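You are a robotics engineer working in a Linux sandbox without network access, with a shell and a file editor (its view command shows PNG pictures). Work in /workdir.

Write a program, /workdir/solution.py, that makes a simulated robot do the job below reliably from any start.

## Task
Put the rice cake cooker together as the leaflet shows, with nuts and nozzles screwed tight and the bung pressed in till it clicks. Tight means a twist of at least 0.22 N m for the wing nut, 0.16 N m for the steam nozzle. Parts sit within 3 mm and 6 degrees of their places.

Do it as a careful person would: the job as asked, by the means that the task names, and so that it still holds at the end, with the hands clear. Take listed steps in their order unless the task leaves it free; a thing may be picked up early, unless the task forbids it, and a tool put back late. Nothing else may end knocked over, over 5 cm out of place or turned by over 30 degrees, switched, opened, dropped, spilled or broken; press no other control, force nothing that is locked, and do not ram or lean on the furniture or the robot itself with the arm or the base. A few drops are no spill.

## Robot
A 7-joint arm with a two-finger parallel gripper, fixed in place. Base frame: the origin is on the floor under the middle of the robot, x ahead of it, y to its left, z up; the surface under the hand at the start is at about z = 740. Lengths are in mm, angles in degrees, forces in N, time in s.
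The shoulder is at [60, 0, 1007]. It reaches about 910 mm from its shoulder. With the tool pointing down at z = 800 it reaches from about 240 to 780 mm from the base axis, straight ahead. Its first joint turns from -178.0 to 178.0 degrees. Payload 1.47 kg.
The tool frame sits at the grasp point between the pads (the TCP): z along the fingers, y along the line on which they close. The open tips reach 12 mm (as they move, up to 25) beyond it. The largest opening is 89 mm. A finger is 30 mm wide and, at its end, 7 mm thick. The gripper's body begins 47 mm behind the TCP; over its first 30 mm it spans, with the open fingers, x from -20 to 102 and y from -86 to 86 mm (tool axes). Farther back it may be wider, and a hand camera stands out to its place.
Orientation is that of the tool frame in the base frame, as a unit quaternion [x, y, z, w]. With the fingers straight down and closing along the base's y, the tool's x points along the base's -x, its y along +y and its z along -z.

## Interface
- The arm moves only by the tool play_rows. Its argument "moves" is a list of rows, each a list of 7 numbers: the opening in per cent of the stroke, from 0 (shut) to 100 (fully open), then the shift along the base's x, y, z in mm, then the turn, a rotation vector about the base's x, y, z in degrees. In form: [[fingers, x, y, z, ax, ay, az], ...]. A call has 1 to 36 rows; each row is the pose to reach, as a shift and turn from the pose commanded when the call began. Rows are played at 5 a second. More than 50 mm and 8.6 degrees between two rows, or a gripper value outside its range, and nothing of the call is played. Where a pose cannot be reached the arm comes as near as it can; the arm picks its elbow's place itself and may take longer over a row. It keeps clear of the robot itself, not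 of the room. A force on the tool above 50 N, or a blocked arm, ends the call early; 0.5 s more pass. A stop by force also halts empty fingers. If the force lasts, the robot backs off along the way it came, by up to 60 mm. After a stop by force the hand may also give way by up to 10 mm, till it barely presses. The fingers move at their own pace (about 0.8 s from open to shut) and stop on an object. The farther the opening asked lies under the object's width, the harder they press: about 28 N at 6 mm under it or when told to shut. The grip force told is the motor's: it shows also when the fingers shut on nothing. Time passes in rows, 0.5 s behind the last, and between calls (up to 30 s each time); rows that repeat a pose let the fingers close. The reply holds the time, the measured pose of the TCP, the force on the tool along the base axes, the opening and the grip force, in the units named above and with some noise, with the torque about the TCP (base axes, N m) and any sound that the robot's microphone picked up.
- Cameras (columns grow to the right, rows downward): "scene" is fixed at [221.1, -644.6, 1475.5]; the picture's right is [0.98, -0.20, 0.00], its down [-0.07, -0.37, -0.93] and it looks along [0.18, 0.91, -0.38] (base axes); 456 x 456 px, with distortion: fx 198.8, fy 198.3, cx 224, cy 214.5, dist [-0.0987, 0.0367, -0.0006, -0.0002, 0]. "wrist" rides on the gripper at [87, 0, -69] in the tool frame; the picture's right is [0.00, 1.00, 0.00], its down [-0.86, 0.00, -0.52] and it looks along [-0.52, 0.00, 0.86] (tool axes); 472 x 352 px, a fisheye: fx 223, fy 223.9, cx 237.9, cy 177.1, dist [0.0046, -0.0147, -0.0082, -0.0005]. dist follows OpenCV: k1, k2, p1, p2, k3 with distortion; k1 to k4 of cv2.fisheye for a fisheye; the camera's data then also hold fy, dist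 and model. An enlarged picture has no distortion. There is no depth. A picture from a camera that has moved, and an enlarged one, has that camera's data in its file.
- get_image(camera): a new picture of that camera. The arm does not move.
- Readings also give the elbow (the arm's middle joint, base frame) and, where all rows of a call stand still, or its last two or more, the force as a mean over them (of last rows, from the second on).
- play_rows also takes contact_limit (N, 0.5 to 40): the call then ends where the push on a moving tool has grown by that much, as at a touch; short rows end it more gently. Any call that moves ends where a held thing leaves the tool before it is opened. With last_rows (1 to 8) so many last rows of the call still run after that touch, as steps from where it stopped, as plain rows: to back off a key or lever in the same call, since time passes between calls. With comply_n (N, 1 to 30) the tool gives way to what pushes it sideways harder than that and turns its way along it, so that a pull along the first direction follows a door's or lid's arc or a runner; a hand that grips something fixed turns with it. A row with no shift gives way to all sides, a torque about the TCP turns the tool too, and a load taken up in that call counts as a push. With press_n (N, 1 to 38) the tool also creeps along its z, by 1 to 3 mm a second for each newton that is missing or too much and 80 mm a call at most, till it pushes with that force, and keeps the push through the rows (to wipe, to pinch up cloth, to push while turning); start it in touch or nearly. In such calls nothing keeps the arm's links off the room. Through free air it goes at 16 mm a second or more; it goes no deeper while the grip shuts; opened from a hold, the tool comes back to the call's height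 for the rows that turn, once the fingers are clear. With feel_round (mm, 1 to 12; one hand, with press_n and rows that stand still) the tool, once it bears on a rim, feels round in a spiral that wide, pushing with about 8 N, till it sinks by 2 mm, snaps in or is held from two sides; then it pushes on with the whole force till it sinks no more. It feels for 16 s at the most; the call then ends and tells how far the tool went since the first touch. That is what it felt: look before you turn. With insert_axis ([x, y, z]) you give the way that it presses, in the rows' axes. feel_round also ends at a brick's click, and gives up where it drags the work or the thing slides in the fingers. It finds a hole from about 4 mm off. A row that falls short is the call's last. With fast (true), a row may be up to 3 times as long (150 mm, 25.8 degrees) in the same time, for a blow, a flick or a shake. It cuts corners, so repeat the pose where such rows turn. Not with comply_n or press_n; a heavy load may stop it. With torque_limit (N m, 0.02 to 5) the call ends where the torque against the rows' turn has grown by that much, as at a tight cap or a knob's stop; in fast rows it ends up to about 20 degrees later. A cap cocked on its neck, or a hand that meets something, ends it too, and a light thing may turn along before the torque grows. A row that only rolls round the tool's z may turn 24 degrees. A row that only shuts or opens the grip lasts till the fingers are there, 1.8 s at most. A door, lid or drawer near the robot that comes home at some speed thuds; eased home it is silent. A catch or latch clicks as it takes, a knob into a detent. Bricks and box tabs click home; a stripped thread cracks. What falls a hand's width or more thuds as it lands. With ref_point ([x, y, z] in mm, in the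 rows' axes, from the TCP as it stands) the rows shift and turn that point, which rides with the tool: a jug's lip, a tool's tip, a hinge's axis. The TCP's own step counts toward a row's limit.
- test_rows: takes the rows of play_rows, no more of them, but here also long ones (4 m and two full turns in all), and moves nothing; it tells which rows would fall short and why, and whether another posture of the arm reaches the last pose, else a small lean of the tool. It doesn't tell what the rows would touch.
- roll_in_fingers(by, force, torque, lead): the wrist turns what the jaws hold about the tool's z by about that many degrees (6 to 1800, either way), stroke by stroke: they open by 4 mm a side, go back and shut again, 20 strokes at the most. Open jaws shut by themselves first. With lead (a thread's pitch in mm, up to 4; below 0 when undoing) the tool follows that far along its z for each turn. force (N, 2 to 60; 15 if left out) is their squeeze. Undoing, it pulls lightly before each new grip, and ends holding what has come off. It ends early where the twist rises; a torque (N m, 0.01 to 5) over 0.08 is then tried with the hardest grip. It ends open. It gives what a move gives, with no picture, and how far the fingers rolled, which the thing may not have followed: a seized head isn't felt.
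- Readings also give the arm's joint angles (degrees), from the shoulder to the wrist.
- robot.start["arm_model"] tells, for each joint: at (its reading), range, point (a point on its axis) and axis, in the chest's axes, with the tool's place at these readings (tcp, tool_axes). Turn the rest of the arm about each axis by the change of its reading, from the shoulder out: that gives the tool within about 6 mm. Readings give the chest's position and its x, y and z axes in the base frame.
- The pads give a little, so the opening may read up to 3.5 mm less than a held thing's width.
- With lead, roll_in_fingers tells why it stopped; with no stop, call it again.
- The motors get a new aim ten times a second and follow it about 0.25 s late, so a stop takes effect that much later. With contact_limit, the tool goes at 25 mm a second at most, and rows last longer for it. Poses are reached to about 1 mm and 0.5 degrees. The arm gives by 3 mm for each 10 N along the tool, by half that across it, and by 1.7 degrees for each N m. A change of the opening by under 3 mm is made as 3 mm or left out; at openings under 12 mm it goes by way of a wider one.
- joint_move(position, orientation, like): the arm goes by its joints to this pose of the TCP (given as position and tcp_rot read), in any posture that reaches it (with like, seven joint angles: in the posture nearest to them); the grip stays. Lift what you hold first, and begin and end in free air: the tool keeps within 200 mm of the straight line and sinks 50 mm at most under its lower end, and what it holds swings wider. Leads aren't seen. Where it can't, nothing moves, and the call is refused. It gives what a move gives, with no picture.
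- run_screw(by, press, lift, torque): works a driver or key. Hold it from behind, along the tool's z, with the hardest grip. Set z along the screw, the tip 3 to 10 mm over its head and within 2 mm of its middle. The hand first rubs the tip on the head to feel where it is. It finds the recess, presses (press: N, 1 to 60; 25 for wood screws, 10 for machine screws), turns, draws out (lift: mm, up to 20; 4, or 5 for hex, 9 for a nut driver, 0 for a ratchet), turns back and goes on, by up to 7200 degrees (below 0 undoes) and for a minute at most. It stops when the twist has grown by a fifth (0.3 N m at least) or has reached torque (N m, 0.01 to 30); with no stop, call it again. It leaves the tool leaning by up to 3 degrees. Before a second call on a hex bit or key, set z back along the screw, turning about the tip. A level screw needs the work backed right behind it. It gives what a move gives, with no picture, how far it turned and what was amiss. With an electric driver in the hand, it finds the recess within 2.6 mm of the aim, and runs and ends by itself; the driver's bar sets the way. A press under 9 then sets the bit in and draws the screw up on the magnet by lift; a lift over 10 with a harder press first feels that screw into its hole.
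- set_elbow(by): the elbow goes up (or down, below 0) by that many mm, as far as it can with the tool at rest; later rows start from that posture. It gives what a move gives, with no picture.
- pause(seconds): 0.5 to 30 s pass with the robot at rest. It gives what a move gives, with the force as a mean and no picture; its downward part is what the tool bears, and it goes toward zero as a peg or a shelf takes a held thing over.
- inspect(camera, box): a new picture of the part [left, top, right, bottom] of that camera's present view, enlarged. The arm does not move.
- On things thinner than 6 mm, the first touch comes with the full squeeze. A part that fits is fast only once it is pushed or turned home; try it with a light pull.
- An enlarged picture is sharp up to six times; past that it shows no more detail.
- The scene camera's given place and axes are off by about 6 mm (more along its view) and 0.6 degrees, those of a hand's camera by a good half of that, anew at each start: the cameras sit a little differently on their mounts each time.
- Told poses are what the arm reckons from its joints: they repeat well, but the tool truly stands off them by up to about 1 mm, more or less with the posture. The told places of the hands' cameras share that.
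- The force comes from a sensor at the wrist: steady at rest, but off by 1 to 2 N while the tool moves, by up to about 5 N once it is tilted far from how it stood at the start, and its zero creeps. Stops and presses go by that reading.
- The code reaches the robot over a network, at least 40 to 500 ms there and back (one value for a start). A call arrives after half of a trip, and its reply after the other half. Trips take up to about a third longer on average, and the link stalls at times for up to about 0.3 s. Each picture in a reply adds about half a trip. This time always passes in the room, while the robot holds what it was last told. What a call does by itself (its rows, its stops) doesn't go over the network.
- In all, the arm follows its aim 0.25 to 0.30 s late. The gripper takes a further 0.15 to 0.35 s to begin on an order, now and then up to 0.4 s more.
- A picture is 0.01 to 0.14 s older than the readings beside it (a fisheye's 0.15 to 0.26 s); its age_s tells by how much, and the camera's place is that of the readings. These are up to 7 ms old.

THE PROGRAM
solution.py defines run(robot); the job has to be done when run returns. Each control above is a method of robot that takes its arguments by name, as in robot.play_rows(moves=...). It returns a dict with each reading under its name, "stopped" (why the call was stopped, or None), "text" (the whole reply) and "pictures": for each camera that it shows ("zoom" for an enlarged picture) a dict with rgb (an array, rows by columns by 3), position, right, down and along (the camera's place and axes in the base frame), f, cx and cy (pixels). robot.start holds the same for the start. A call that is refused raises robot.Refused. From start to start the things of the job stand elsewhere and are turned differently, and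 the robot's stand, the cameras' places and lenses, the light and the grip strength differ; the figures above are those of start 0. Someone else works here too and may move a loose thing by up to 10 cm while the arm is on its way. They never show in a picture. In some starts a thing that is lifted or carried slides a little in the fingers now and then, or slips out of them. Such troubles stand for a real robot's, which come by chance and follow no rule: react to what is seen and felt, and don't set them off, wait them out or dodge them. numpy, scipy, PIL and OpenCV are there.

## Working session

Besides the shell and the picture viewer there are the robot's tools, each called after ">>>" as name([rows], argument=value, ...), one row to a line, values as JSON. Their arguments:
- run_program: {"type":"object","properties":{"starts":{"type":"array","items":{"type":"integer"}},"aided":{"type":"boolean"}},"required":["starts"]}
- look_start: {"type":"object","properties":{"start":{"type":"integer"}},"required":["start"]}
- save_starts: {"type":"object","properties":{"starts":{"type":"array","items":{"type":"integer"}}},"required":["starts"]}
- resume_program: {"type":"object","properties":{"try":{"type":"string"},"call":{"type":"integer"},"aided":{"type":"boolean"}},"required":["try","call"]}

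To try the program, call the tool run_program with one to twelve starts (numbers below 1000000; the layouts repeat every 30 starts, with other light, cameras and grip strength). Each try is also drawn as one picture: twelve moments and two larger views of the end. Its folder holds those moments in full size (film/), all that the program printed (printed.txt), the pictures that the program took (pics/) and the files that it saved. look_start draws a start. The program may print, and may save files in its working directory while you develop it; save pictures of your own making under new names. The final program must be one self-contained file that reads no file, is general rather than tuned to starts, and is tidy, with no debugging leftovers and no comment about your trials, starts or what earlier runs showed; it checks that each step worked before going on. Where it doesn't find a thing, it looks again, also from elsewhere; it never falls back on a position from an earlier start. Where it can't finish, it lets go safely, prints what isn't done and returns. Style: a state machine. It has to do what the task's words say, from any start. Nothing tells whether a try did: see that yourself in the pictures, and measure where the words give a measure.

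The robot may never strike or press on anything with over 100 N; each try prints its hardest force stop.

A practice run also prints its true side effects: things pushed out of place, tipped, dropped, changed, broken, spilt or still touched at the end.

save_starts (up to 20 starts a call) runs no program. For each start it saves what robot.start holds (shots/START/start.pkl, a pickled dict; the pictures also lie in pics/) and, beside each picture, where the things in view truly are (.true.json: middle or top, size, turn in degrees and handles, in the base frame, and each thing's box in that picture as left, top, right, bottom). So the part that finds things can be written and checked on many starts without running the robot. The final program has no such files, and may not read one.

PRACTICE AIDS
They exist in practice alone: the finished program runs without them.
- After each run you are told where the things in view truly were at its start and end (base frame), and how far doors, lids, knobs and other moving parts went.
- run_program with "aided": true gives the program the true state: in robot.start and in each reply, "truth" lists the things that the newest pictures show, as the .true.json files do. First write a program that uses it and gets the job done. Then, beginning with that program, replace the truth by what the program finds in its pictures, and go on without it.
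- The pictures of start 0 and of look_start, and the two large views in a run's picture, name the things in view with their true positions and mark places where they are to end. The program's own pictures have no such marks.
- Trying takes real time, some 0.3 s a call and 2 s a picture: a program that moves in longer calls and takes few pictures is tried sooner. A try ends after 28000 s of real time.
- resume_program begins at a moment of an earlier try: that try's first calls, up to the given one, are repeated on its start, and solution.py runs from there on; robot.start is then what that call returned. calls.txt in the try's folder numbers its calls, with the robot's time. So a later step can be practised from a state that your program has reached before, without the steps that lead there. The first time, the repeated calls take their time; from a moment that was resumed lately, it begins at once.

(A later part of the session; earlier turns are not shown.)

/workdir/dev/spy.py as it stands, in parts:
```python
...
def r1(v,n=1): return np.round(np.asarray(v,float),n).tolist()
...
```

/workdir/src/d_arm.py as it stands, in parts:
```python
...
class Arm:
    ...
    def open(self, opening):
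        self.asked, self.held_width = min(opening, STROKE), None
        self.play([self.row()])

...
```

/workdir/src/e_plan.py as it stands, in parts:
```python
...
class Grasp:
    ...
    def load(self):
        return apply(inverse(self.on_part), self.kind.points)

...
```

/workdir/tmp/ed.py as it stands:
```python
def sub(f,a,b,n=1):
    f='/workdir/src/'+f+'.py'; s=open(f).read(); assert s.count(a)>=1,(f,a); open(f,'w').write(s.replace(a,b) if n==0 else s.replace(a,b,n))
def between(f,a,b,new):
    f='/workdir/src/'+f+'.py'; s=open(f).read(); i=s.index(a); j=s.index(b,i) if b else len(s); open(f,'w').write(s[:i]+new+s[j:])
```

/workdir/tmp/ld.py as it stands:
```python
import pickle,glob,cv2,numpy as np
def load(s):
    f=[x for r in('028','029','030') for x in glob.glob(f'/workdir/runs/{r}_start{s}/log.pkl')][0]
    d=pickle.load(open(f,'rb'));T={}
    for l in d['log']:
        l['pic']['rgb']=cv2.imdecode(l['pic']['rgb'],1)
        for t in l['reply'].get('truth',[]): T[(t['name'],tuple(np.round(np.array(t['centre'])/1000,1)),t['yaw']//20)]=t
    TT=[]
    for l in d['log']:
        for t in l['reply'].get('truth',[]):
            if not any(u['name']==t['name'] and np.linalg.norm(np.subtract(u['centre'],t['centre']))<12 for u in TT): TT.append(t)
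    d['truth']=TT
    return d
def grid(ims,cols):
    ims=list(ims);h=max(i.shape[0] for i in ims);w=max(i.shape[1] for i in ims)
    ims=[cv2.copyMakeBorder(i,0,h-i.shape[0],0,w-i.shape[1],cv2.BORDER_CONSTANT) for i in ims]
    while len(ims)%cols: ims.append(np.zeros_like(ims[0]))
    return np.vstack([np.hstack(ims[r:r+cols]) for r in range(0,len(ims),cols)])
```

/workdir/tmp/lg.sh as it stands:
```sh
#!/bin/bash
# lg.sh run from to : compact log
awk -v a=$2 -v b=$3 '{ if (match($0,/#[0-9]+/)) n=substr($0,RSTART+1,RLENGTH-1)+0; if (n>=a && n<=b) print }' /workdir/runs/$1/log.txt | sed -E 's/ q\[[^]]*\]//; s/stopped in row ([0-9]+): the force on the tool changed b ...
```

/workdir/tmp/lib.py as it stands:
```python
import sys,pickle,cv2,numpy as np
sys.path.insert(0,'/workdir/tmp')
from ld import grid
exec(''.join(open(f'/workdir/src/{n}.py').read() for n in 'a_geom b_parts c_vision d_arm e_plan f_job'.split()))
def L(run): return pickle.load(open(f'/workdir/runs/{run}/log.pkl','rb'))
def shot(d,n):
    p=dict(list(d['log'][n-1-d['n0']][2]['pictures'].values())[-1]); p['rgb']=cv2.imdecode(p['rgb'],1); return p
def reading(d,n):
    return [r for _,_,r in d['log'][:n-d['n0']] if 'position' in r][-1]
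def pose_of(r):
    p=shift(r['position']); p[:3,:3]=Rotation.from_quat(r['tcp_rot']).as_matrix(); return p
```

>>> run_program(starts=[0,1,3,5,12,18], aided=true)

```text
start 0: the program ran to its end; ended at 1484 s after 702 calls; force stops 0; side effects: none; picture: runs/035_start0/film.png
truly, at the start (base frame, mm): cooker drum middle [530.0, 440.0, 800.0], turned -41.0 degrees; splash plate middle [775.0, 261.0, 786.0], turned 54.0 degrees; sealing ring middle [655.0, 77.0, 744.0], turned 140.0 degrees; cooker lid middle [397.0, 722.0, 755.0], turned -58.0 degrees; bamboo tube middle [135.0, 515.0, 795.0], turned -98.0 degrees; bamboo tube middle [260.0, 526.0, 795.0], turned -170.0 degrees; bamboo tube middle [98.0, 600.0, 795.0], turned -29.0 degrees; wing nut middle [292.0, 427.0, 748.0], turned -16.0 degrees; wing nut middle [570.0, 175.0, 748.0], turned 125.0 degrees; steam nozzle middle [453.0, 283.0, 751.0], turned -125.0 degrees; steam nozzle middle [390.0, 335.0, 751.0], turned 158.0 degrees; steam nozzle middle [339.0, 382.0, 751.0], turned -58.0 degrees; filler bung middle [605.0, 265.0, 755.0], turned 169.0 degrees
truly, at the end (base frame, mm): cooker drum middle [498.0, 410.0, 800.0], turned -49.0 degrees; sealing ring middle [501.0, 408.0, 844.0], turned 168.0 degrees; cooker lid middle [499.0, 408.0, 863.0], turned -49.0 degrees; bamboo tube middle [135.0, 515.0, 795.0], turned -98.0 degrees; bamboo tube middle [260.0, 526.0, 795.0], turned -170.0 degrees; bamboo tube middle [98.0, 600.0, 795.0], turned -29.0 degrees; wing nut middle [425.0, 342.0, 863.0], turned 14.0 degrees; steam nozzle middle [466.0, 446.0, 891.0], turned 104.0 degrees; steam nozzle middle [759.0, 464.0, 751.0], turned -90.0 degrees; steam nozzle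 middle [499.0, 408.0, 891.0], turned -22.0 degrees; filler bung middle [605.0, 265.0, 755.0], turned 169.0 degrees
Trouble in pick: the part slipped out of the fingers
Trouble in check: the cooker's edges are not where they should be
Trouble in carry: the part slipped out of the fingers
Trouble in choose: there is no way to take the steam nozzle
Trouble in choose: there is no way to take the steam nozzle
Trouble in choose: there is no way to take the steam nozzle

start 1: the program ran to its end; ended at 640 s after 396 calls; force stops 0; side effects: none; picture: runs/035_start1/film.png
truly, at the start (base frame, mm): cooker drum middle [507.0, 46.0, 800.0], turned -95.0 degrees; splash plate middle [595.0, -190.0, 786.0], turned -93.0 degrees; sealing ring middle [400.0, -257.0, 744.0], turned 17.0 degrees; cooker lid middle [589.0, 364.0, 755.0], turned -95.0 degrees; bamboo tube middle [319.0, 434.0, 795.0], turned 19.0 degrees; bamboo tube middle [410.0, 418.0, 795.0], turned -5.0 degrees; bamboo tube middle [329.0, 354.0, 795.0], turned 97.0 degrees; wing nut middle [421.0, 234.0, 748.0], turned -140.0 degrees; wing nut middle [337.0, 48.0, 748.0], turned -11.0 degrees; steam nozzle middle [349.0, 139.0, 751.0], turned 160.0 degrees; steam nozzle middle [291.0, 122.0, 751.0], turned 116.0 degrees; steam nozzle middle [317.0, -66.0, 751.0], turned 40.0 degrees; filler bung middle [541.0, -343.0, 755.0], turned -85.0 degrees
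truly, at the end (base frame, mm): cooker drum middle [505.0, 47.0, 800.0], turned -95.0 degrees; sealing ring middle [504.0, 45.0, 844.0], turned 60.0 degrees; cooker lid middle [504.0, 43.0, 863.0], turned -95.0 degrees; bamboo tube middle [319.0, 434.0, 795.0], turned 19.0 degrees; bamboo tube middle [329.0, 354.0, 795.0], turned 97.0 degrees; wing nut middle [391.0, -273.0, 754.0], turned 78.0 degrees; filler bung middle [541.0, -343.0, 755.0], turned -85.0 degrees; cooker leaflet middle [813.0, -156.0, 873.0], turned -86.0 degrees
Trouble in pick: the fingers closed to 27 mm, not to 39 mm
Trouble in pick: the fingers closed to 28 mm, not to 39 mm
Trouble in transfer: the part slipped out of the fingers

start 3: the program ran to its end; ended at 1955 s after 1241 calls; force stops 0; side effects: none; picture: runs/035_start3/film.png
truly, at the start (base frame, mm): cooker drum middle [461.0, 392.0, 800.0], turned -47.0 degrees; splash plate middle [671.0, 296.0, 786.0], turned -49.0 degrees; sealing ring middle [566.0, 148.0, 744.0], turned -45.0 degrees; cooker lid middle [324.0, 653.0, 755.0], turned -108.0 degrees; bamboo tube middle [109.0, 523.0, 795.0], turned -153.0 degrees; bamboo tube middle [175.0, 394.0, 795.0], turned -147.0 degrees; bamboo tube middle [229.0, 498.0, 795.0], turned 1.0 degrees; wing nut middle [263.0, 422.0, 748.0], turned 32.0 degrees; wing nut middle [399.0, 203.0, 751.0], turned -10.0 degrees; steam nozzle middle [340.0, 259.0, 751.0], turned 159.0 degrees; steam nozzle middle [301.0, 330.0, 751.0], turned -117.0 degrees; steam nozzle middle [483.0, 67.0, 751.0], turned 21.0 degrees; filler bung middle [702.0, 94.0, 755.0], turned -54.0 degrees
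truly, at the end (base frame, mm): cooker drum middle [455.0, 387.0, 800.0], turned -57.0 degrees; sealing ring middle [455.0, 384.0, 844.0], turned -26.0 degrees; cooker lid middle [456.0, 384.0, 863.0], turned -57.0 degrees; bamboo tube middle [429.0, 426.0, 940.0], turned -131.0 degrees; bamboo tube middle [484.0, 342.0, 940.0], turned -91.0 degrees; bamboo tube middle [456.0, 385.0, 940.0], turned 40.0 degrees; wing nut middle [540.0, 440.0, 863.0], turned 170.0 degrees; wing nut middle [373.0, 330.0, 863.0], turned 10.0 degrees; steam nozzle middle [429.0, 426.0, 891.0], turned -58.0 degrees; steam nozzle middle [484.0, 342.0, 891.0], turned -28.0 degrees; steam nozzle middle [456.0, 384.0, 891.0], turned -142.0 degrees; filler bung middle [395.0, 478.0, 843.0], turned 62.0 degrees; cooker leaflet middle [840.0, 477.0, 873.0], turned -55.0 degrees
Trouble in pick: the part slipped out of the fingers
Trouble in carry: the part slipped out of the fingers
Trouble in insert: the bamboo tube does not go onto its seat
Trouble in insert: the bamboo tube does not go onto its seat
Trouble in insert: the bamboo tube does not go onto its seat
The cooker is together.

start 5: the program ran to its end; ended at 2002 s after 1144 calls; force stops 0; side effects: bumbong tube0 is still touched; picture: runs/035_start5/film.png
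truly, at the start (base frame, mm): cooker drum middle [332.0, 412.0, 800.0], turned -45.0 degrees; splash plate middle [567.0, 323.0, 786.0], turned -38.0 degrees; sealing ring middle [444.0, 162.0, 744.0], turned -34.0 degrees; cooker lid middle [227.0, 692.0, 755.0], turned -28.0 degrees; bamboo tube middle [411.0, 566.0, 795.0], turned -137.0 degrees; bamboo tube middle [134.0, 372.0, 795.0], turned 56.0 degrees; bamboo tube middle [88.0, 536.0, 795.0], turned 168.0 degrees; wing nut middle [25.0, 580.0, 748.0], turned -65.0 degrees; wing nut middle [286.0, 219.0, 748.0], turned -13.0 degrees; steam nozzle middle [113.0, 475.0, 751.0], turned -172.0 degrees; steam nozzle middle [204.0, 320.0, 751.0], turned -81.0 degrees; steam nozzle middle [151.0, 516.0, 751.0], turned -167.0 degrees; filler bung middle [677.0, 181.0, 755.0], turned -92.0 degrees
truly, at the end (base frame, mm): cooker drum middle [317.0, 401.0, 800.0], turned -68.0 degrees; cooker lid middle [318.0, 399.0, 863.0], turned -68.0 degrees; bamboo tube middle [342.0, 341.0, 968.0], turned -93.0 degrees; bamboo tube middle [318.0, 400.0, 940.0], turned 44.0 degrees; bamboo tube middle [300.0, 446.0, 940.0], turned -168.0 degrees; wing nut middle [410.0, 436.0, 863.0], turned -11.0 degrees; wing nut middle [225.0, 361.0, 863.0], turned -168.0 degrees; steam nozzle middle [337.0, 353.0, 891.0], turned -97.0 degrees; steam nozzle middle [318.0, 399.0, 891.0], turned -31.0 degrees; filler bung middle [275.0, 502.0, 843.0], turned 4.0 degrees; cooker leaflet middle [732.0, 445.0, 873.0], turned -40.0 degrees
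Trouble in carry: the part slipped out of the fingers
Trouble in transfer: the part slipped out of the fingers
Trouble in check: the cooker's edges are not where they should be
Trouble in pick: the steam nozzle is not where it was
Trouble in insert: the bamboo tube does not go onto its seat
Trouble in insert: the bamboo tube does not go onto its seat
Trouble in insert: the bamboo tube does not go onto its seat

start 12: the program ran to its end; ended at 466 s after 277 calls; force stops 0; side effects: none; picture: runs/035_start12/film.png
truly, at the start (base frame, mm): cooker drum middle [500.0, -73.0, 800.0], turned -88.0 degrees; splash plate middle [603.0, -317.0, 786.0], turned 4.0 degrees; sealing ring middle [393.0, -395.0, 744.0], turned -27.0 degrees; cooker lid middle [518.0, 180.0, 755.0], turned 91.0 degrees; bamboo tube middle [344.0, 203.0, 795.0], turned -28.0 degrees; bamboo tube middle [563.0, 369.0, 795.0], turned 17.0 degrees; bamboo tube middle [405.0, 317.0, 795.0], turned 50.0 degrees; wing nut middle [333.0, 261.0, 748.0], turned -30.0 degrees; wing nut middle [310.0, -193.0, 748.0], turned 96.0 degrees; steam nozzle middle [324.0, 54.0, 751.0], turned 79.0 degrees; steam nozzle middle [358.0, 113.0, 751.0], turned -153.0 degrees; steam nozzle middle [334.0, -57.0, 751.0], turned 18.0 degrees; filler bung middle [671.0, -118.0, 755.0], turned 37.0 degrees
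truly, at the end (base frame, mm): cooker drum middle [500.0, -73.0, 800.0], turned -88.0 degrees; sealing ring middle [500.0, -76.0, 844.0], turned 13.0 degrees; cooker lid middle [500.0, -76.0, 863.0], turned -88.0 degrees; bamboo tube middle [344.0, 203.0, 795.0], turned -28.0 degrees; bamboo tube middle [405.0, 317.0, 795.0], turned 50.0 degrees; wing nut middle [500.0, 204.0, 747.0], turned 57.0 degrees; wing nut middle [400.0, -80.0, 864.0], turned -103.0 degrees; steam nozzle middle [324.0, 54.0, 751.0], turned 79.0 degrees; steam nozzle middle [358.0, 113.0, 751.0], turned -153.0 degrees; steam nozzle middle [334.0, -57.0, 751.0], turned 18.0 degrees; filler bung middle [671.0, -118.0, 755.0], turned 37.0 degrees
Trouble in pick: the wing nut is not where it was
Trouble in pick: the fingers closed to 20 mm, not to 39 mm
Trouble in recover: the arm was stopped: it fell short

start 18: the program ran to its end; ended at 588 s after 371 calls; force stops 0; side effects: none; picture: runs/035_start18/film.png
truly, at the start (base frame, mm): cooker drum middle [435.0, 59.0, 800.0], turned -99.0 degrees; splash plate middle [571.0, -217.0, 786.0], turned 152.0 degrees; sealing ring middle [355.0, -195.0, 744.0], turned -90.0 degrees; cooker lid middle [567.0, 372.0, 755.0], turned 62.0 degrees; bamboo tube middle [359.0, 353.0, 795.0], turned 68.0 degrees; bamboo tube middle [375.0, 473.0, 795.0], turned 157.0 degrees; bamboo tube middle [266.0, 443.0, 795.0], turned -176.0 degrees; wing nut middle [265.0, 100.0, 748.0], turned 86.0 degrees; wing nut middle [270.0, 10.0, 748.0], turned 19.0 degrees; steam nozzle middle [373.0, 256.0, 751.0], turned 1.0 degrees; steam nozzle middle [270.0, 272.0, 751.0], turned -124.0 degrees; steam nozzle middle [403.0, -321.0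, 751.0], turned 70.0 degrees; filler bung middle [604.0, -347.0, 755.0], turned 155.0 degrees
truly, at the end (base frame, mm): cooker drum middle [436.0, 59.0, 800.0], turned -99.0 degrees; sealing ring middle [435.0, 57.0, 844.0], turned -58.0 degrees; cooker lid middle [435.0, 56.0, 863.0], turned 81.0 degrees; bamboo tube middle [359.0, 353.0, 795.0], turned 68.0 degrees; bamboo tube middle [375.0, 473.0, 795.0], turned 157.0 degrees; bamboo tube middle [266.0, 443.0, 795.0], turned -176.0 degrees; wing nut middle [589.0, 231.0, 747.0], turned 32.0 degrees; wing nut middle [336.0, 72.0, 864.0], turned 105.0 degrees; steam nozzle middle [373.0, 256.0, 751.0], turned 1.0 degrees; steam nozzle middle [270.0, 272.0, 751.0], turned -124.0 degrees; steam nozzle middle [403.0, -321.0, 751.0], turned 70.0 degrees; filler bung middle [604.0, -347.0, 755.0], turned 155.0 degrees
Trouble in carry: the part slipped out of the fingers
Trouble in choose: no wing nut was found
Trouble in carry: the part slipped out of the fingers
Trouble in pick: the part slipped out of the fingers
```

```bash
cd /workdir
for s in 0 1 3 5 12 18; do echo "--- $s"; grep -E "^== .* pick|^!!" runs/035_start$s/log.txt | grep -B1 "^!!" | grep -v "^--" | sed -E 's/\.0//g; s/, /,/g; s/seat (wing nut|steam nozzle|bamboo tube|bung) //' | cut -c1-130; done
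```

```text
--- 0
== #112 t202.8 pick steam nozzle tilt 102 at [453,284,751] r485 lean 18 to [720,165,740]
!! TROUBLE pick the part slipped out of the fingers
== #421 t823.8 pick steam nozzle tilt 0 at [333,602,760] r661 lean 0 seat
!! TROUBLE check the cooker's edges are not where they should be
== #507 t1055.6 pick steam nozzle tilt 0 at [702,161,760] r662 lean 0 seat
!! TROUBLE carry the part slipped out of the fingers
== #602 t1230 pick steam nozzle tilt 0 at [489,172,760] r462 lean 0 seat
!! TROUBLE choose there is no way to take the steam nozzle
!! TROUBLE choose there is no way to take the steam nozzle
!! TROUBLE choose there is no way to take the steam nozzle
--- 1
== #225 t367.7 pick wing nut tilt 90 at [389,-190,748] r380 lean 12 to [441,-220,740]
!! TROUBLE pick the fingers closed to 27 mm,not to 39 mm
== #301 t494.5 pick wing nut tilt 90 at [383,-252,749] r410 lean 12 to [407,-271,740]
!! TROUBLE pick the fingers closed to 28 mm,not to 39 mm
== #379 t616.5 pick wing nut tilt 119 at [417,-278,747] r452 lean 12 to [407,-271,740]
!! TROUBLE transfer the part slipped out of the fingers
--- 3
== #201 t331.1 pick wing nut tilt 0 at [294,634,751] r675 lean 0 seat
!! TROUBLE pick the part slipped out of the fingers
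== #357 t593.2 pick steam nozzle tilt 0 at [507,112,760] r461 lean 0 seat
!! TROUBLE carry the part slipped out of the fingers
== #682 t1292.5 pick bamboo tube tilt 0 at [177,400,795] r417 lean 0 seat
!! TROUBLE insert the bamboo tube does not go onto its seat
== #807 t1435.7 pick bamboo tube tilt 0 at [195,635,795] r649 lean 0 seat
!! TROUBLE insert the bamboo tube does not go onto its seat
== #1061 t1750.7 pick bamboo tube tilt 0 at [108,676,795] r678 lean 0 seat
!! TROUBLE insert the bamboo tube does not go onto its seat
--- 5
== #131 t210.3 pick wing nut tilt 0 at [-26,614,751] r620 lean 0 seat
!! TROUBLE carry the part slipped out of the fingers
== #383 t686.2 pick steam nozzle tilt 102 at [149,517,751] r525 lean 24 to [196,655,755]
!! TROUBLE transfer the part slipped out of the fingers
== #525 t992.2 pick steam nozzle tilt 0 at [455,193,760] r440 lean 0 seat
!! TROUBLE check the cooker's edges are not where they should be
== #627 t1250.1 pick steam nozzle tilt 0 at [293,639,760] r680 lean 0 seat
!! TROUBLE pick the steam nozzle is not where it was
== #804 t1589.6 pick bamboo tube tilt 0 at [411,568,795] r668 lean 0 seat
!! TROUBLE insert the bamboo tube does not go onto its seat
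== #931 t1744.5 pick bamboo tube tilt 0 at [334,615,795] r673 lean 0 seat
!! TROUBLE insert the bamboo tube does not go onto its seat
== #1056 t1902.2 pick bamboo tube tilt 0 at [246,646,795] r672 lean 0 seat
!! TROUBLE insert the bamboo tube does not go onto its seat
--- 12
== #150 t224.6 pick wing nut tilt 0 at [380,-292,751] r433 lean 0 seat
!! TROUBLE pick the wing nut is not where it was
== #264 t451.6 pick wing nut tilt 90 at [482,206,748] r470 lean 12 to [536,232,740]
!! TROUBLE pick the fingers closed to 20 mm,not to 39 mm
!! TROUBLE recover the arm was stopped: it fell short
--- 18
== #36 t48.4 pick seat splash plate splash plate tilt 0 at [572,-216,786] r556 lean 0 seat
!! TROUBLE carry the part slipped out of the fingers
== #142 t213.6 pick seat lid lid tilt 0 at [566,372,755] r628 lean 0 seat
!! TROUBLE choose no wing nut was found
== #236 t349.4 pick wing nut tilt 0 at [524,-187,751] r500 lean 0 seat
!! TROUBLE carry the part slipped out of the fingers
== #358 t572.2 pick wing nut tilt 90 at [563,245,748] r560 lean 0 to [563,245,740]
!! TROUBLE pick the part slipped out of the fingers
```

```bash
cd /workdir; cat > tmp/dr.py <<'E'
import sys,pickle,numpy as np
# drops: where the tool was and where the thing came to rest
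for run in sys.argv[1:]:
    d=pickle.load(open(f'/workdir/runs/{run}/log.pkl','rb')); log=d['log']
    for n,(nm,kw,r) in enumerate(log):
        if 'left the tool' in (r.get('stopped') or ''):
            k=max(m for m in d['states'] if m<=n+d['n0']); name,s=d['states'][k]; s=pickle.loads(s)
            kind=s['plan'][1]['kind']; prev=[x for _,_,x in log[:n] if 'position' in x][-1]
            seen=[]
            for _,_,x in log[n+1:n+45]:
                for u in x.get('truth',[]):
                    if kind.split()[-1] in u['name']:
                        e=(tuple(int(c) for c in u['centre']),u['tilt'])
                        if e not in seen and np.hypot(u['centre'][0]-r['position'][0],u['centre'][1]-r['position'][1])<260: seen.append(e)
            print(run[4:],f'#{n+1+d["n0"]}',name,kind,nm[:4],'from',np.int32(prev['position']),'at',np.int32(r['position']),'dt %.1f'%(r['time']-prev['time']),r['stopped'][:16],seen[:4])
E
python3 tmp/dr.py 035_start{0,1,3,5,12,18}; tmp/lg.sh 035_start1 225 237 200 | grep -v join;  tmp/lg.sh 035_start12 251 277 200 | grep -v join
```

```text
start0 #125 pick steam nozzle play from [452 283 804] at [443 269 854] dt 1.6 stopped in row 4 [((421, 254, 751), 102), ((390, 335, 751), 101), ((339, 382, 751), 102)]
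start0 #520 carry steam nozzle join from [702 161 867] at [531 396 986] dt 2.5 the held thing l [((421, 254, 751), 102), ((759, 464, 751), 102), ((498, 408, 891), 0)]
start3 #213 pick wing nut play from [294 633 794] at [294 634 849] dt 1.7 stopped in row 4 [((294, 634, 751), 0), ((294, 634, 752), 0)]
start3 #371 carry steam nozzle join from [507 111 937] at [508 111 938] dt 0.7 the held thing l [((340, 259, 751), 101), ((530, 29, 751), 102), ((529, 29, 751), 102), ((529, 29, 787), 102)]
start5 #146 carry wing nut join from [-24 611 920] at [ 99 558 945] dt 1.4 the held thing l [((2, 705, 748), 90)]
start5 #397 transfer steam nozzle join from [165 533 852] at [195 631 847] dt 2.9 the held thing l [((113, 472, 751), 101), ((164, 576, 751), 102), ((164, 576, 751), 101), ((164, 575, 786), 101)]
start18 #49 carry splash plate join from [ 572 -216  918] at [ 571 -216  989] dt 1.5 the held thing l [((549, -222, 786), 0)]
start18 #370 pick wing nut play from [556 236 787] at [557 237 838] dt 1.3 stopped in row 4 []
 #225 t367.7 play 5 [62.4,0,0,80.1,0,0,0] p[379.5,-193.3,849] w55.7 F[-0.1,-0.7,0.7] M0.07 
== #225 t367.7 choose seat wing nut 
== #225 t367.7 pick seat wing nut wing nut tilt 90 at [389,-190,748] r380 lean 12 to [441,-220,740]
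 #226 t369.1 play 1 [57.9,0,0,0,0,0,0] p[379.6,-193.5,848.9] w51.7 F[-0.26,-0.77,0.69] M0.06 
 REC #229 wing nut 0.95 moved [-0.9,2.5,0] -1 err[-1.8,-0.5,0.5] yaw-1.0 tilt 90/90
 #230 t377.8 play 3 [57.9,9.8,6.5,-53.6,0,0,-1] p[385.6,-189.1,790.4] w51.7 F[-0.5,-0.6,0.5] M0.02 
 REC #232 wing nut 0.85 moved [-0.2,-0.1,0] -1 err[-2,-0.6,0.5] yaw-1.8 tilt 90/90
 #233 t380.0 play 1 [57.9,-0.2,-0.1,0.2,0,0,-0.8] p[385.4,-188.9,790.3] w51.7 F[-0.5,-0.7,0.3] M0.02 
 #234 t381.8 play 6 [57.9,0,0,-23,0,0,0] {cl4} p[384.6,-189.2,767.8] w51.7 F[-0.5,-0.9,0.4] M0.03 
 #235 t383.4 play 2 [0,0,0,0,0,0,0] p[386.2,-190.8,772.6] w27.2 F[-1.27,-0.2,7.66] M0.03 
!! TROUBLE pick the fingers closed to 27 mm,not to 39 mm
== #235 t383.4 recover seat wing nut 
 #236 t385.9 play 1 [44.1,0,0,0,0,0,0] p[386.4,-190.7,775.1] w38.8 F[-0.54,-0.59,0.75] M0.02 
 #237 t386.8 play 1 [44.1,-2,1.9,15.3,-0.9,0.2,-0.3] p[383,-186.7,783.2] w38.8 F[-0.4,-0.6,0.3] M0.02 
 REC #252 wing nut 0.89 moved [-0.1,-0.1,0] 1 err[0.4,0.2,0.5] yaw1.4 tilt 90/90
 #253 t432.0 play 1 [57.9,0,-0.1,0.1,0,0,0.6] p[330.6,256.6,789.8] w52.0 F[-0.5,0.2,0.5] M0.03 
 #254 t433.8 play 6 [57.9,0,0,-22.5,0,0,0] {cl4} p[330.9,256.8,767.6] w52.0 F[-0.4,-0.1,0.3] M0.02 
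 #255 t435.9 play 2 [0,0,0,0,0,0,0] p[330.8,256.7,767.8] w40.0 F[-0.4,-0.14,0.2] M0.02 
 #256 t436.9 play 2 [0,0,0,22.5,0,0,0] p[330.5,256.4,790.1] w40.0 F[-0.6,0,-0.2] M0.02 
 #257 t438.4 play 4 [0,5.5,10,53.8,0,0,0] p[336.1,267.3,844.6] w40.0 F[-0.6,-0.2,-0.3] M0.02 
== #257 t438.4 transfer seat wing nut 
 #261 t446.1 play 3 [0,0,0,-58,0,0,0] p[487.6,208.7,789.2] w40.0 F[-0.5,0,-0.5] M-0.03 
 #262 t448.6 play 12 [0,0,0,-34,0,0,0] {cl3} p[487.4,208.2,767.5] w40.0 F[-0.3,0.2,-0.1] M-0.03 TOUCH r10 
 #263 t449.9 play 1 [62.4,0,0,0,0,0,0] p[487.4,208.2,767.5] w55.1 F[-0.43,0.17,0.34] M-0.02 
 #264 t451.6 play 5 [62.4,0,0,79.9,0,0,0] p[487.2,208.7,847.6] w55.1 F[-0.5,0.3,0.1] M-0.04 
== #264 t451.6 choose seat wing nut 
== #264 t451.6 pick seat wing nut wing nut tilt 90 at [482,206,748] r470 lean 12 to [536,232,740]
 #265 t453.1 play 1 [57.9,0,0,0,0,0,0] p[487.3,208.6,847.4] w51.5 F[-0.72,0.01,-0.03] M-0.02 
 REC #268 wing nut 1.00 moved [1.6,-2.5,0] -2 err[0,0.6,0.5] yaw-0.9 tilt 90/90
 #269 t457.4 play 3 [57.9,-8.6,-7.6,-53.7,0,0,-1.9] p[487.7,205.4,789.8] w51.5 F[-0.1,0,0] M0.01 
 REC #271 wing nut 1.00 moved [0.3,0.2,0] -1 err[0.3,0.8,0.5] yaw-1.4 tilt 90/90
 #272 t459.6 play 1 [57.9,0.3,0.2,0,0,0,-0.5] p[487.7,205.5,790.1] w51.2 F[-0.2,0,0.3] M0.01 
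 #273 t461.5 play 6 [57.9,0,0,-22.6,0,0,0] {cl4} p[487.9,205.3,767.1] w51.2 F[-0.5,0.5,0] M0.03 
 #274 t463.4 play 2 [0,0,0,0,0,0,0] p[492.6,205.6,775.3] w19.5 F[0.65,-0.65,7.66] M0.05 
!! TROUBLE pick the fingers closed to 20 mm,not to 39 mm
== #274 t463.4 recover seat wing nut 
 #275 t465.0 play 1 [35.5,0,0,0,0,0,0] p[492.9,205.2,775.3] w31.2 F[-0.27,0.18,0.33] M0.01 
 #276 t465.9 play 1 [35.5,-4.9,-0.3,14.8,0.3,0.7,0.1] p[483.1,205.3,782.1] w31.2 F[-0.5,0.4,0.2] M0.02 
!! TROUBLE recover the arm was stopped: it fell short
== #276 t465.9 recover seat wing nut 
```

```bash
cd /workdir; ls; wc -l src/*; cat dev/build.sh; cat dev/spy.py
```

```text
__pycache__
data
dev
pics
runs
shots
solution.py
src
start0
tmp
  152 src/a_geom.py
  182 src/b_parts.py
  493 src/c_vision.py
  112 src/d_arm.py
  362 src/e_plan.py
  443 src/f_job.py
 1744 total
#!/bin/bash
# build.sh final | build.sh 'STOP expr' 'RESUME expr'
cd /workdir
cat src/a_geom.py src/b_parts.py src/c_vision.py src/d_arm.py src/e_plan.py src/f_job.py > solution.py
[ "$1" = final ] && exit
names=$(python3 - <<'P'
import re
s=open('/workdir/src/f_job.py').read().split('# ---- states',1)[1]
print(re.findall(r'    def (\w+)\(self\):',s))
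P
)
printf '\nSTATE_NAMES=%s\nSTOP=lambda job,name: %s\nRESUME=%s\n' "$names" "${1:-False}" "${2:-None}" >> solution.py
cat dev/spy.py >> solution.py
[ -n "$3" ] && cat "$3" >> solution.py
python3 -m py_compile solution.py


# ================= dev harness
import pickle, time, traceback, os, builtins
LOG=[]; OUT=open('log.txt','w')
def say(*a): print(*a,file=OUT,flush=True)
def r1(v,n=1): return np.round(np.asarray(v,float),n).tolist()
NAMES={'cooker drum':DRUM,'splash plate':PLATE,'sealing ring':RING,'cooker lid':LID,'bamboo tube':TUBE,'wing nut':NUT,'steam nozzle':NOZZLE,'filler bung':BUNG}
KINDS={k.name:k for k in NAMES.values()}
class Spy:
    def __init__(s,robot): s.r=robot; s.start=robot.start; s.Refused=robot.Refused; s.n=0; s.truth=[]; s.t=0
    def __getattr__(s,name):
        def call(**kw):
            s.n+=1
            try: r=getattr(s.r,name)(**kw)
            except s.r.Refused as e:
                say(f'  #{s.n} {name} REFUSED {e} {kw if name=="joint_move" else ""}'); s.n-=1; raise
            k={a:b for a,b in r.items() if a!='pictures'}
            k['pictures']={c:{**p,'rgb':cv2.imencode('.png',p['rgb'])[1]} for c,p in r.get('pictures',{}).items()}
            LOG.append((name,kw,k))
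            if r.get('truth'): s.truth=r['truth']
            if 'position' in r and (name!='pause'):
                s.t=r['time']; o={a:b for a,b in kw.items() if a not in('moves','position','orientation','like')}
                extra={a:b for a,b in r.items() if not a.startswith('stopped') and a not in('text','time','position','tcp_rot','gripper_width','grip_force','contact_force','mean force','moment','joint angles','truth','pictures','elbow','chest position','chest axes','stopped','arm_model',"joints allow a turn about the tool's z of")}
                say(f"  #{s.n} t{r['time']} {name[:4]} {len(kw.get('moves',[])) or ''} {r1(kw['moves'][-1]) if 'moves' in kw else ''} {o or ''} p{r['position']} w{r['gripper_width']} F{r.get('mean force') or r['contact_force']} M{r['moment'][2]} q{[round(x) for x in r['joint angles']]} {(r['stopped'] or '').split(';')[0]} {extra or ''}")
            return r
        return call
def terr(t):
    c=t.middle if t.kind is not DRUM else apply(t.pose,[-3.2,0,60])
    U=[u for u in SPY.truth if NAMES.get(u['name']) is t.kind]
    if not U: return 'no truth'
    u=min(U,key=lambda u:np.linalg.norm(c-u['centre']))
    return f"err{r1(c-u['centre'])} yaw{round(wrap(t.yaw-u['yaw']+(90 if t.kind is NUT else 0),t.kind.period),1) if t.kind.period else ''} tilt {t.tilt:.0f}/{u['tilt']}"
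_fit=fit_edges; QUIET=[]; _fh=fit_held
def fit_held(picture,thing):
    QUIET.append(1); r=_fh(picture,thing); QUIET.pop(); g=picture.tool@shift(Z*18); m=inverse(g)@r[1].pose@inverse(thing.pose)@g
    say(f"    HELD #{SPY.n} {thing.kind.name} share {r[0]:.2f} slid {r1(m[:3,3])} {r1(rotation_between(np.eye(4),m))} before {terr(thing)} after {terr(r[1])}")
    return r
def fit_edges(pictures,things,others,spreads,*a,**k):
    if QUIET: return _fit(pictures,things,others,spreads,*a,**k)
    before=things[0].pose; m=things[0].middle; b=terr(things[0]); r=_fit(pictures,things,others,spreads,*a,**k)
    say(f"    FIT #{SPY.n} {things[0].kind.name}x{len(things)} {len(pictures)}pic spr{spreads[2]} share {r[0]:.2f} hits {r[1]} moved {r1(things[0].middle-m)} {r1(rotation_between(before,things[0].pose))} before {b} after {terr(things[0])}"+(f' mount {r1(pictures[0].lens.mount,2)}' if k.get('calibrate') else ''))
    return r
_rec=recognise; _fs=fit_seated; _fl=find_loose
def recognise(pictures,guess,reach,others):
    QUIET.append(1); r=_rec(pictures,guess,reach,others); QUIET.pop()
    say(f"    REC #{SPY.n} {guess.kind.name} {r[0]:.2f} moved {r1(r[1].middle-guess.middle)} {wrap(r[1].yaw-guess.yaw):.0f} {terr(r[1])}")
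    return r
def fit_seated(pictures,thing,others):
    QUIET.append(1); r=_fs(pictures,thing,others); QUIET.pop()
    say(f"    SEATED #{SPY.n} {thing.kind.name} {r[0]:.2f} off {r1(r[1].middle-thing.middle)} tilt {r[1].tilt:.1f} nominal {terr(thing)}")
    return r
def find_loose(*a):
    r=_fl(*a)
    say(f"    LOOSE #{SPY.n}",*[f"{t.kind.name[-4:]}{r1(t.middle[:2],0)}t{t.tilt:.0f}" for t in r[0]],'| doubt',*[f"{t.kind.name[-4:]}{r1(t.middle[:2],0)}" for t in r[1]])
    return r
def dump(job):
    sc=job.scene; T=lambda t:None if t is None else (t.kind.name,t.pose)
    p=job.plan; every=sc.things()
    return dict(aim=job.arm.aim,mount=job.arm.lens.mount,asked=job.arm.asked,held_width=job.arm.held_width,top=sc.top,leaflet=None if sc.leaflet is None else sc.leaflet.pose,
        drum=T(sc.drum),loose=[T(t) for t in sc.loose],seats=[(T(s.thing),{a:b for a,b in vars(s).items() if a not in('kind','thing','place')}) for s in sc.seats],
        seat=None if job.seat is None else sc.seats.index(job.seat),held=job.held is not None,
        plan=None if p is None or p.thing not in every else (every.index(p.thing),{**vars(p.grasp),'kind':p.grasp.kind.name},p.spin,p.goal,p.rest),
        way_out=job.way_out,simple={a:b for a,b in vars(job).items() if isinstance(b,(int,float,bool))})
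def restore(job,d):
    sc=job.scene; T=lambda t:None if t is None else Thing(KINDS[t[0]],t[1])
    job.arm.lens.mount=d['mount']; job.arm.asked=d['asked']; job.arm.held_width=d['held_width']; sc.top=d['top']; sc.leaflet=None if d['leaflet'] is None else Leaflet(d['leaflet'])
    sc.drum=T(d['drum']); sc.loose=[T(t) for t in d['loose']]
    for s,(t,v) in zip(sc.seats,d['seats']): s.thing=T(t); vars(s).update(v)
    job.seat=None if d['seat'] is None else sc.seats[d['seat']]
    if d['plan']:
        i,g,spin,goal,rest=d['plan']; G=Grasp.__new__(Grasp); vars(G).update(g); G.kind=KINDS[g['kind']]
        job.plan=Plan(sc.things()[i],G,spin,goal,rest)
    job.held=job.plan.thing if d['held'] else None
    vars(job).update(d['simple']); job.way_out=d.get('way_out',[])
STATES={}
class Stop(BaseException): pass
def watch(name):
    f=getattr(Job,name)
    @functools.wraps(f)
    def g(self):
        if DEPTH: return f(self)
        STATES[SPY.n]=(name,pickle.dumps(dump(self)))
        p=self.plan
        say(f"== #{SPY.n} t{SPY.t} {name} seat {self.seat and self.seat.kind.name} "+(f"{p.thing.kind.name} tilt {p.thing.tilt:.0f} at {r1(p.thing.middle,0)} r{flat(p.thing.middle-SHOULDER):.0f} lean {angle_between((p.thing.pose@p.grasp.on_part)[:3,2],-Z):.0f} "+('seat' if p.goal is None else f'to {r1(p.rest[:3,3],0)}') if name=='pick' else ''))
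        if STOP(self,name): raise Stop()
        DEPTH.append(1)
        try: return f(self)
        except Trouble as e: say('!! TROUBLE',name,e); raise
        finally: DEPTH.pop()
    setattr(Job,name,g)
DEPTH=[]
for _n in STATE_NAMES: watch(_n)
def run(robot):
    global SPY
    SPY=Spy(robot); first=robot.start; state='survey'
    try:
        if RESUME:
            old=pickle.load(open(f'/workdir/runs/{RESUME[0]}/log.pkl','rb')); first=old['start']; SPY.start=first
            job=Job(SPY); state,d=old['states'][RESUME[1]]; d0=pickle.loads(d); restore(job,d0); SPY.n=RESUME[1]
            job.arm.aim=d0['aim']; job.arm.read(robot.start if 'position' in robot.start else [r for _,_,r in old['log'][:RESUME[1]-old['n0']] if 'position' in r][-1])
            state=RESUME[2] if len(RESUME)>2 else state
        else: job=Job(SPY)
        job.run(getattr(job,state))
    except Stop: pass
    except Exception: say(traceback.format_exc()); print(traceback.format_exc()[-600:])
    pickle.dump(dict(log=LOG,states=STATES,start=first,n0=RESUME[1] if RESUME else 0),open('log.pkl','wb'))
```

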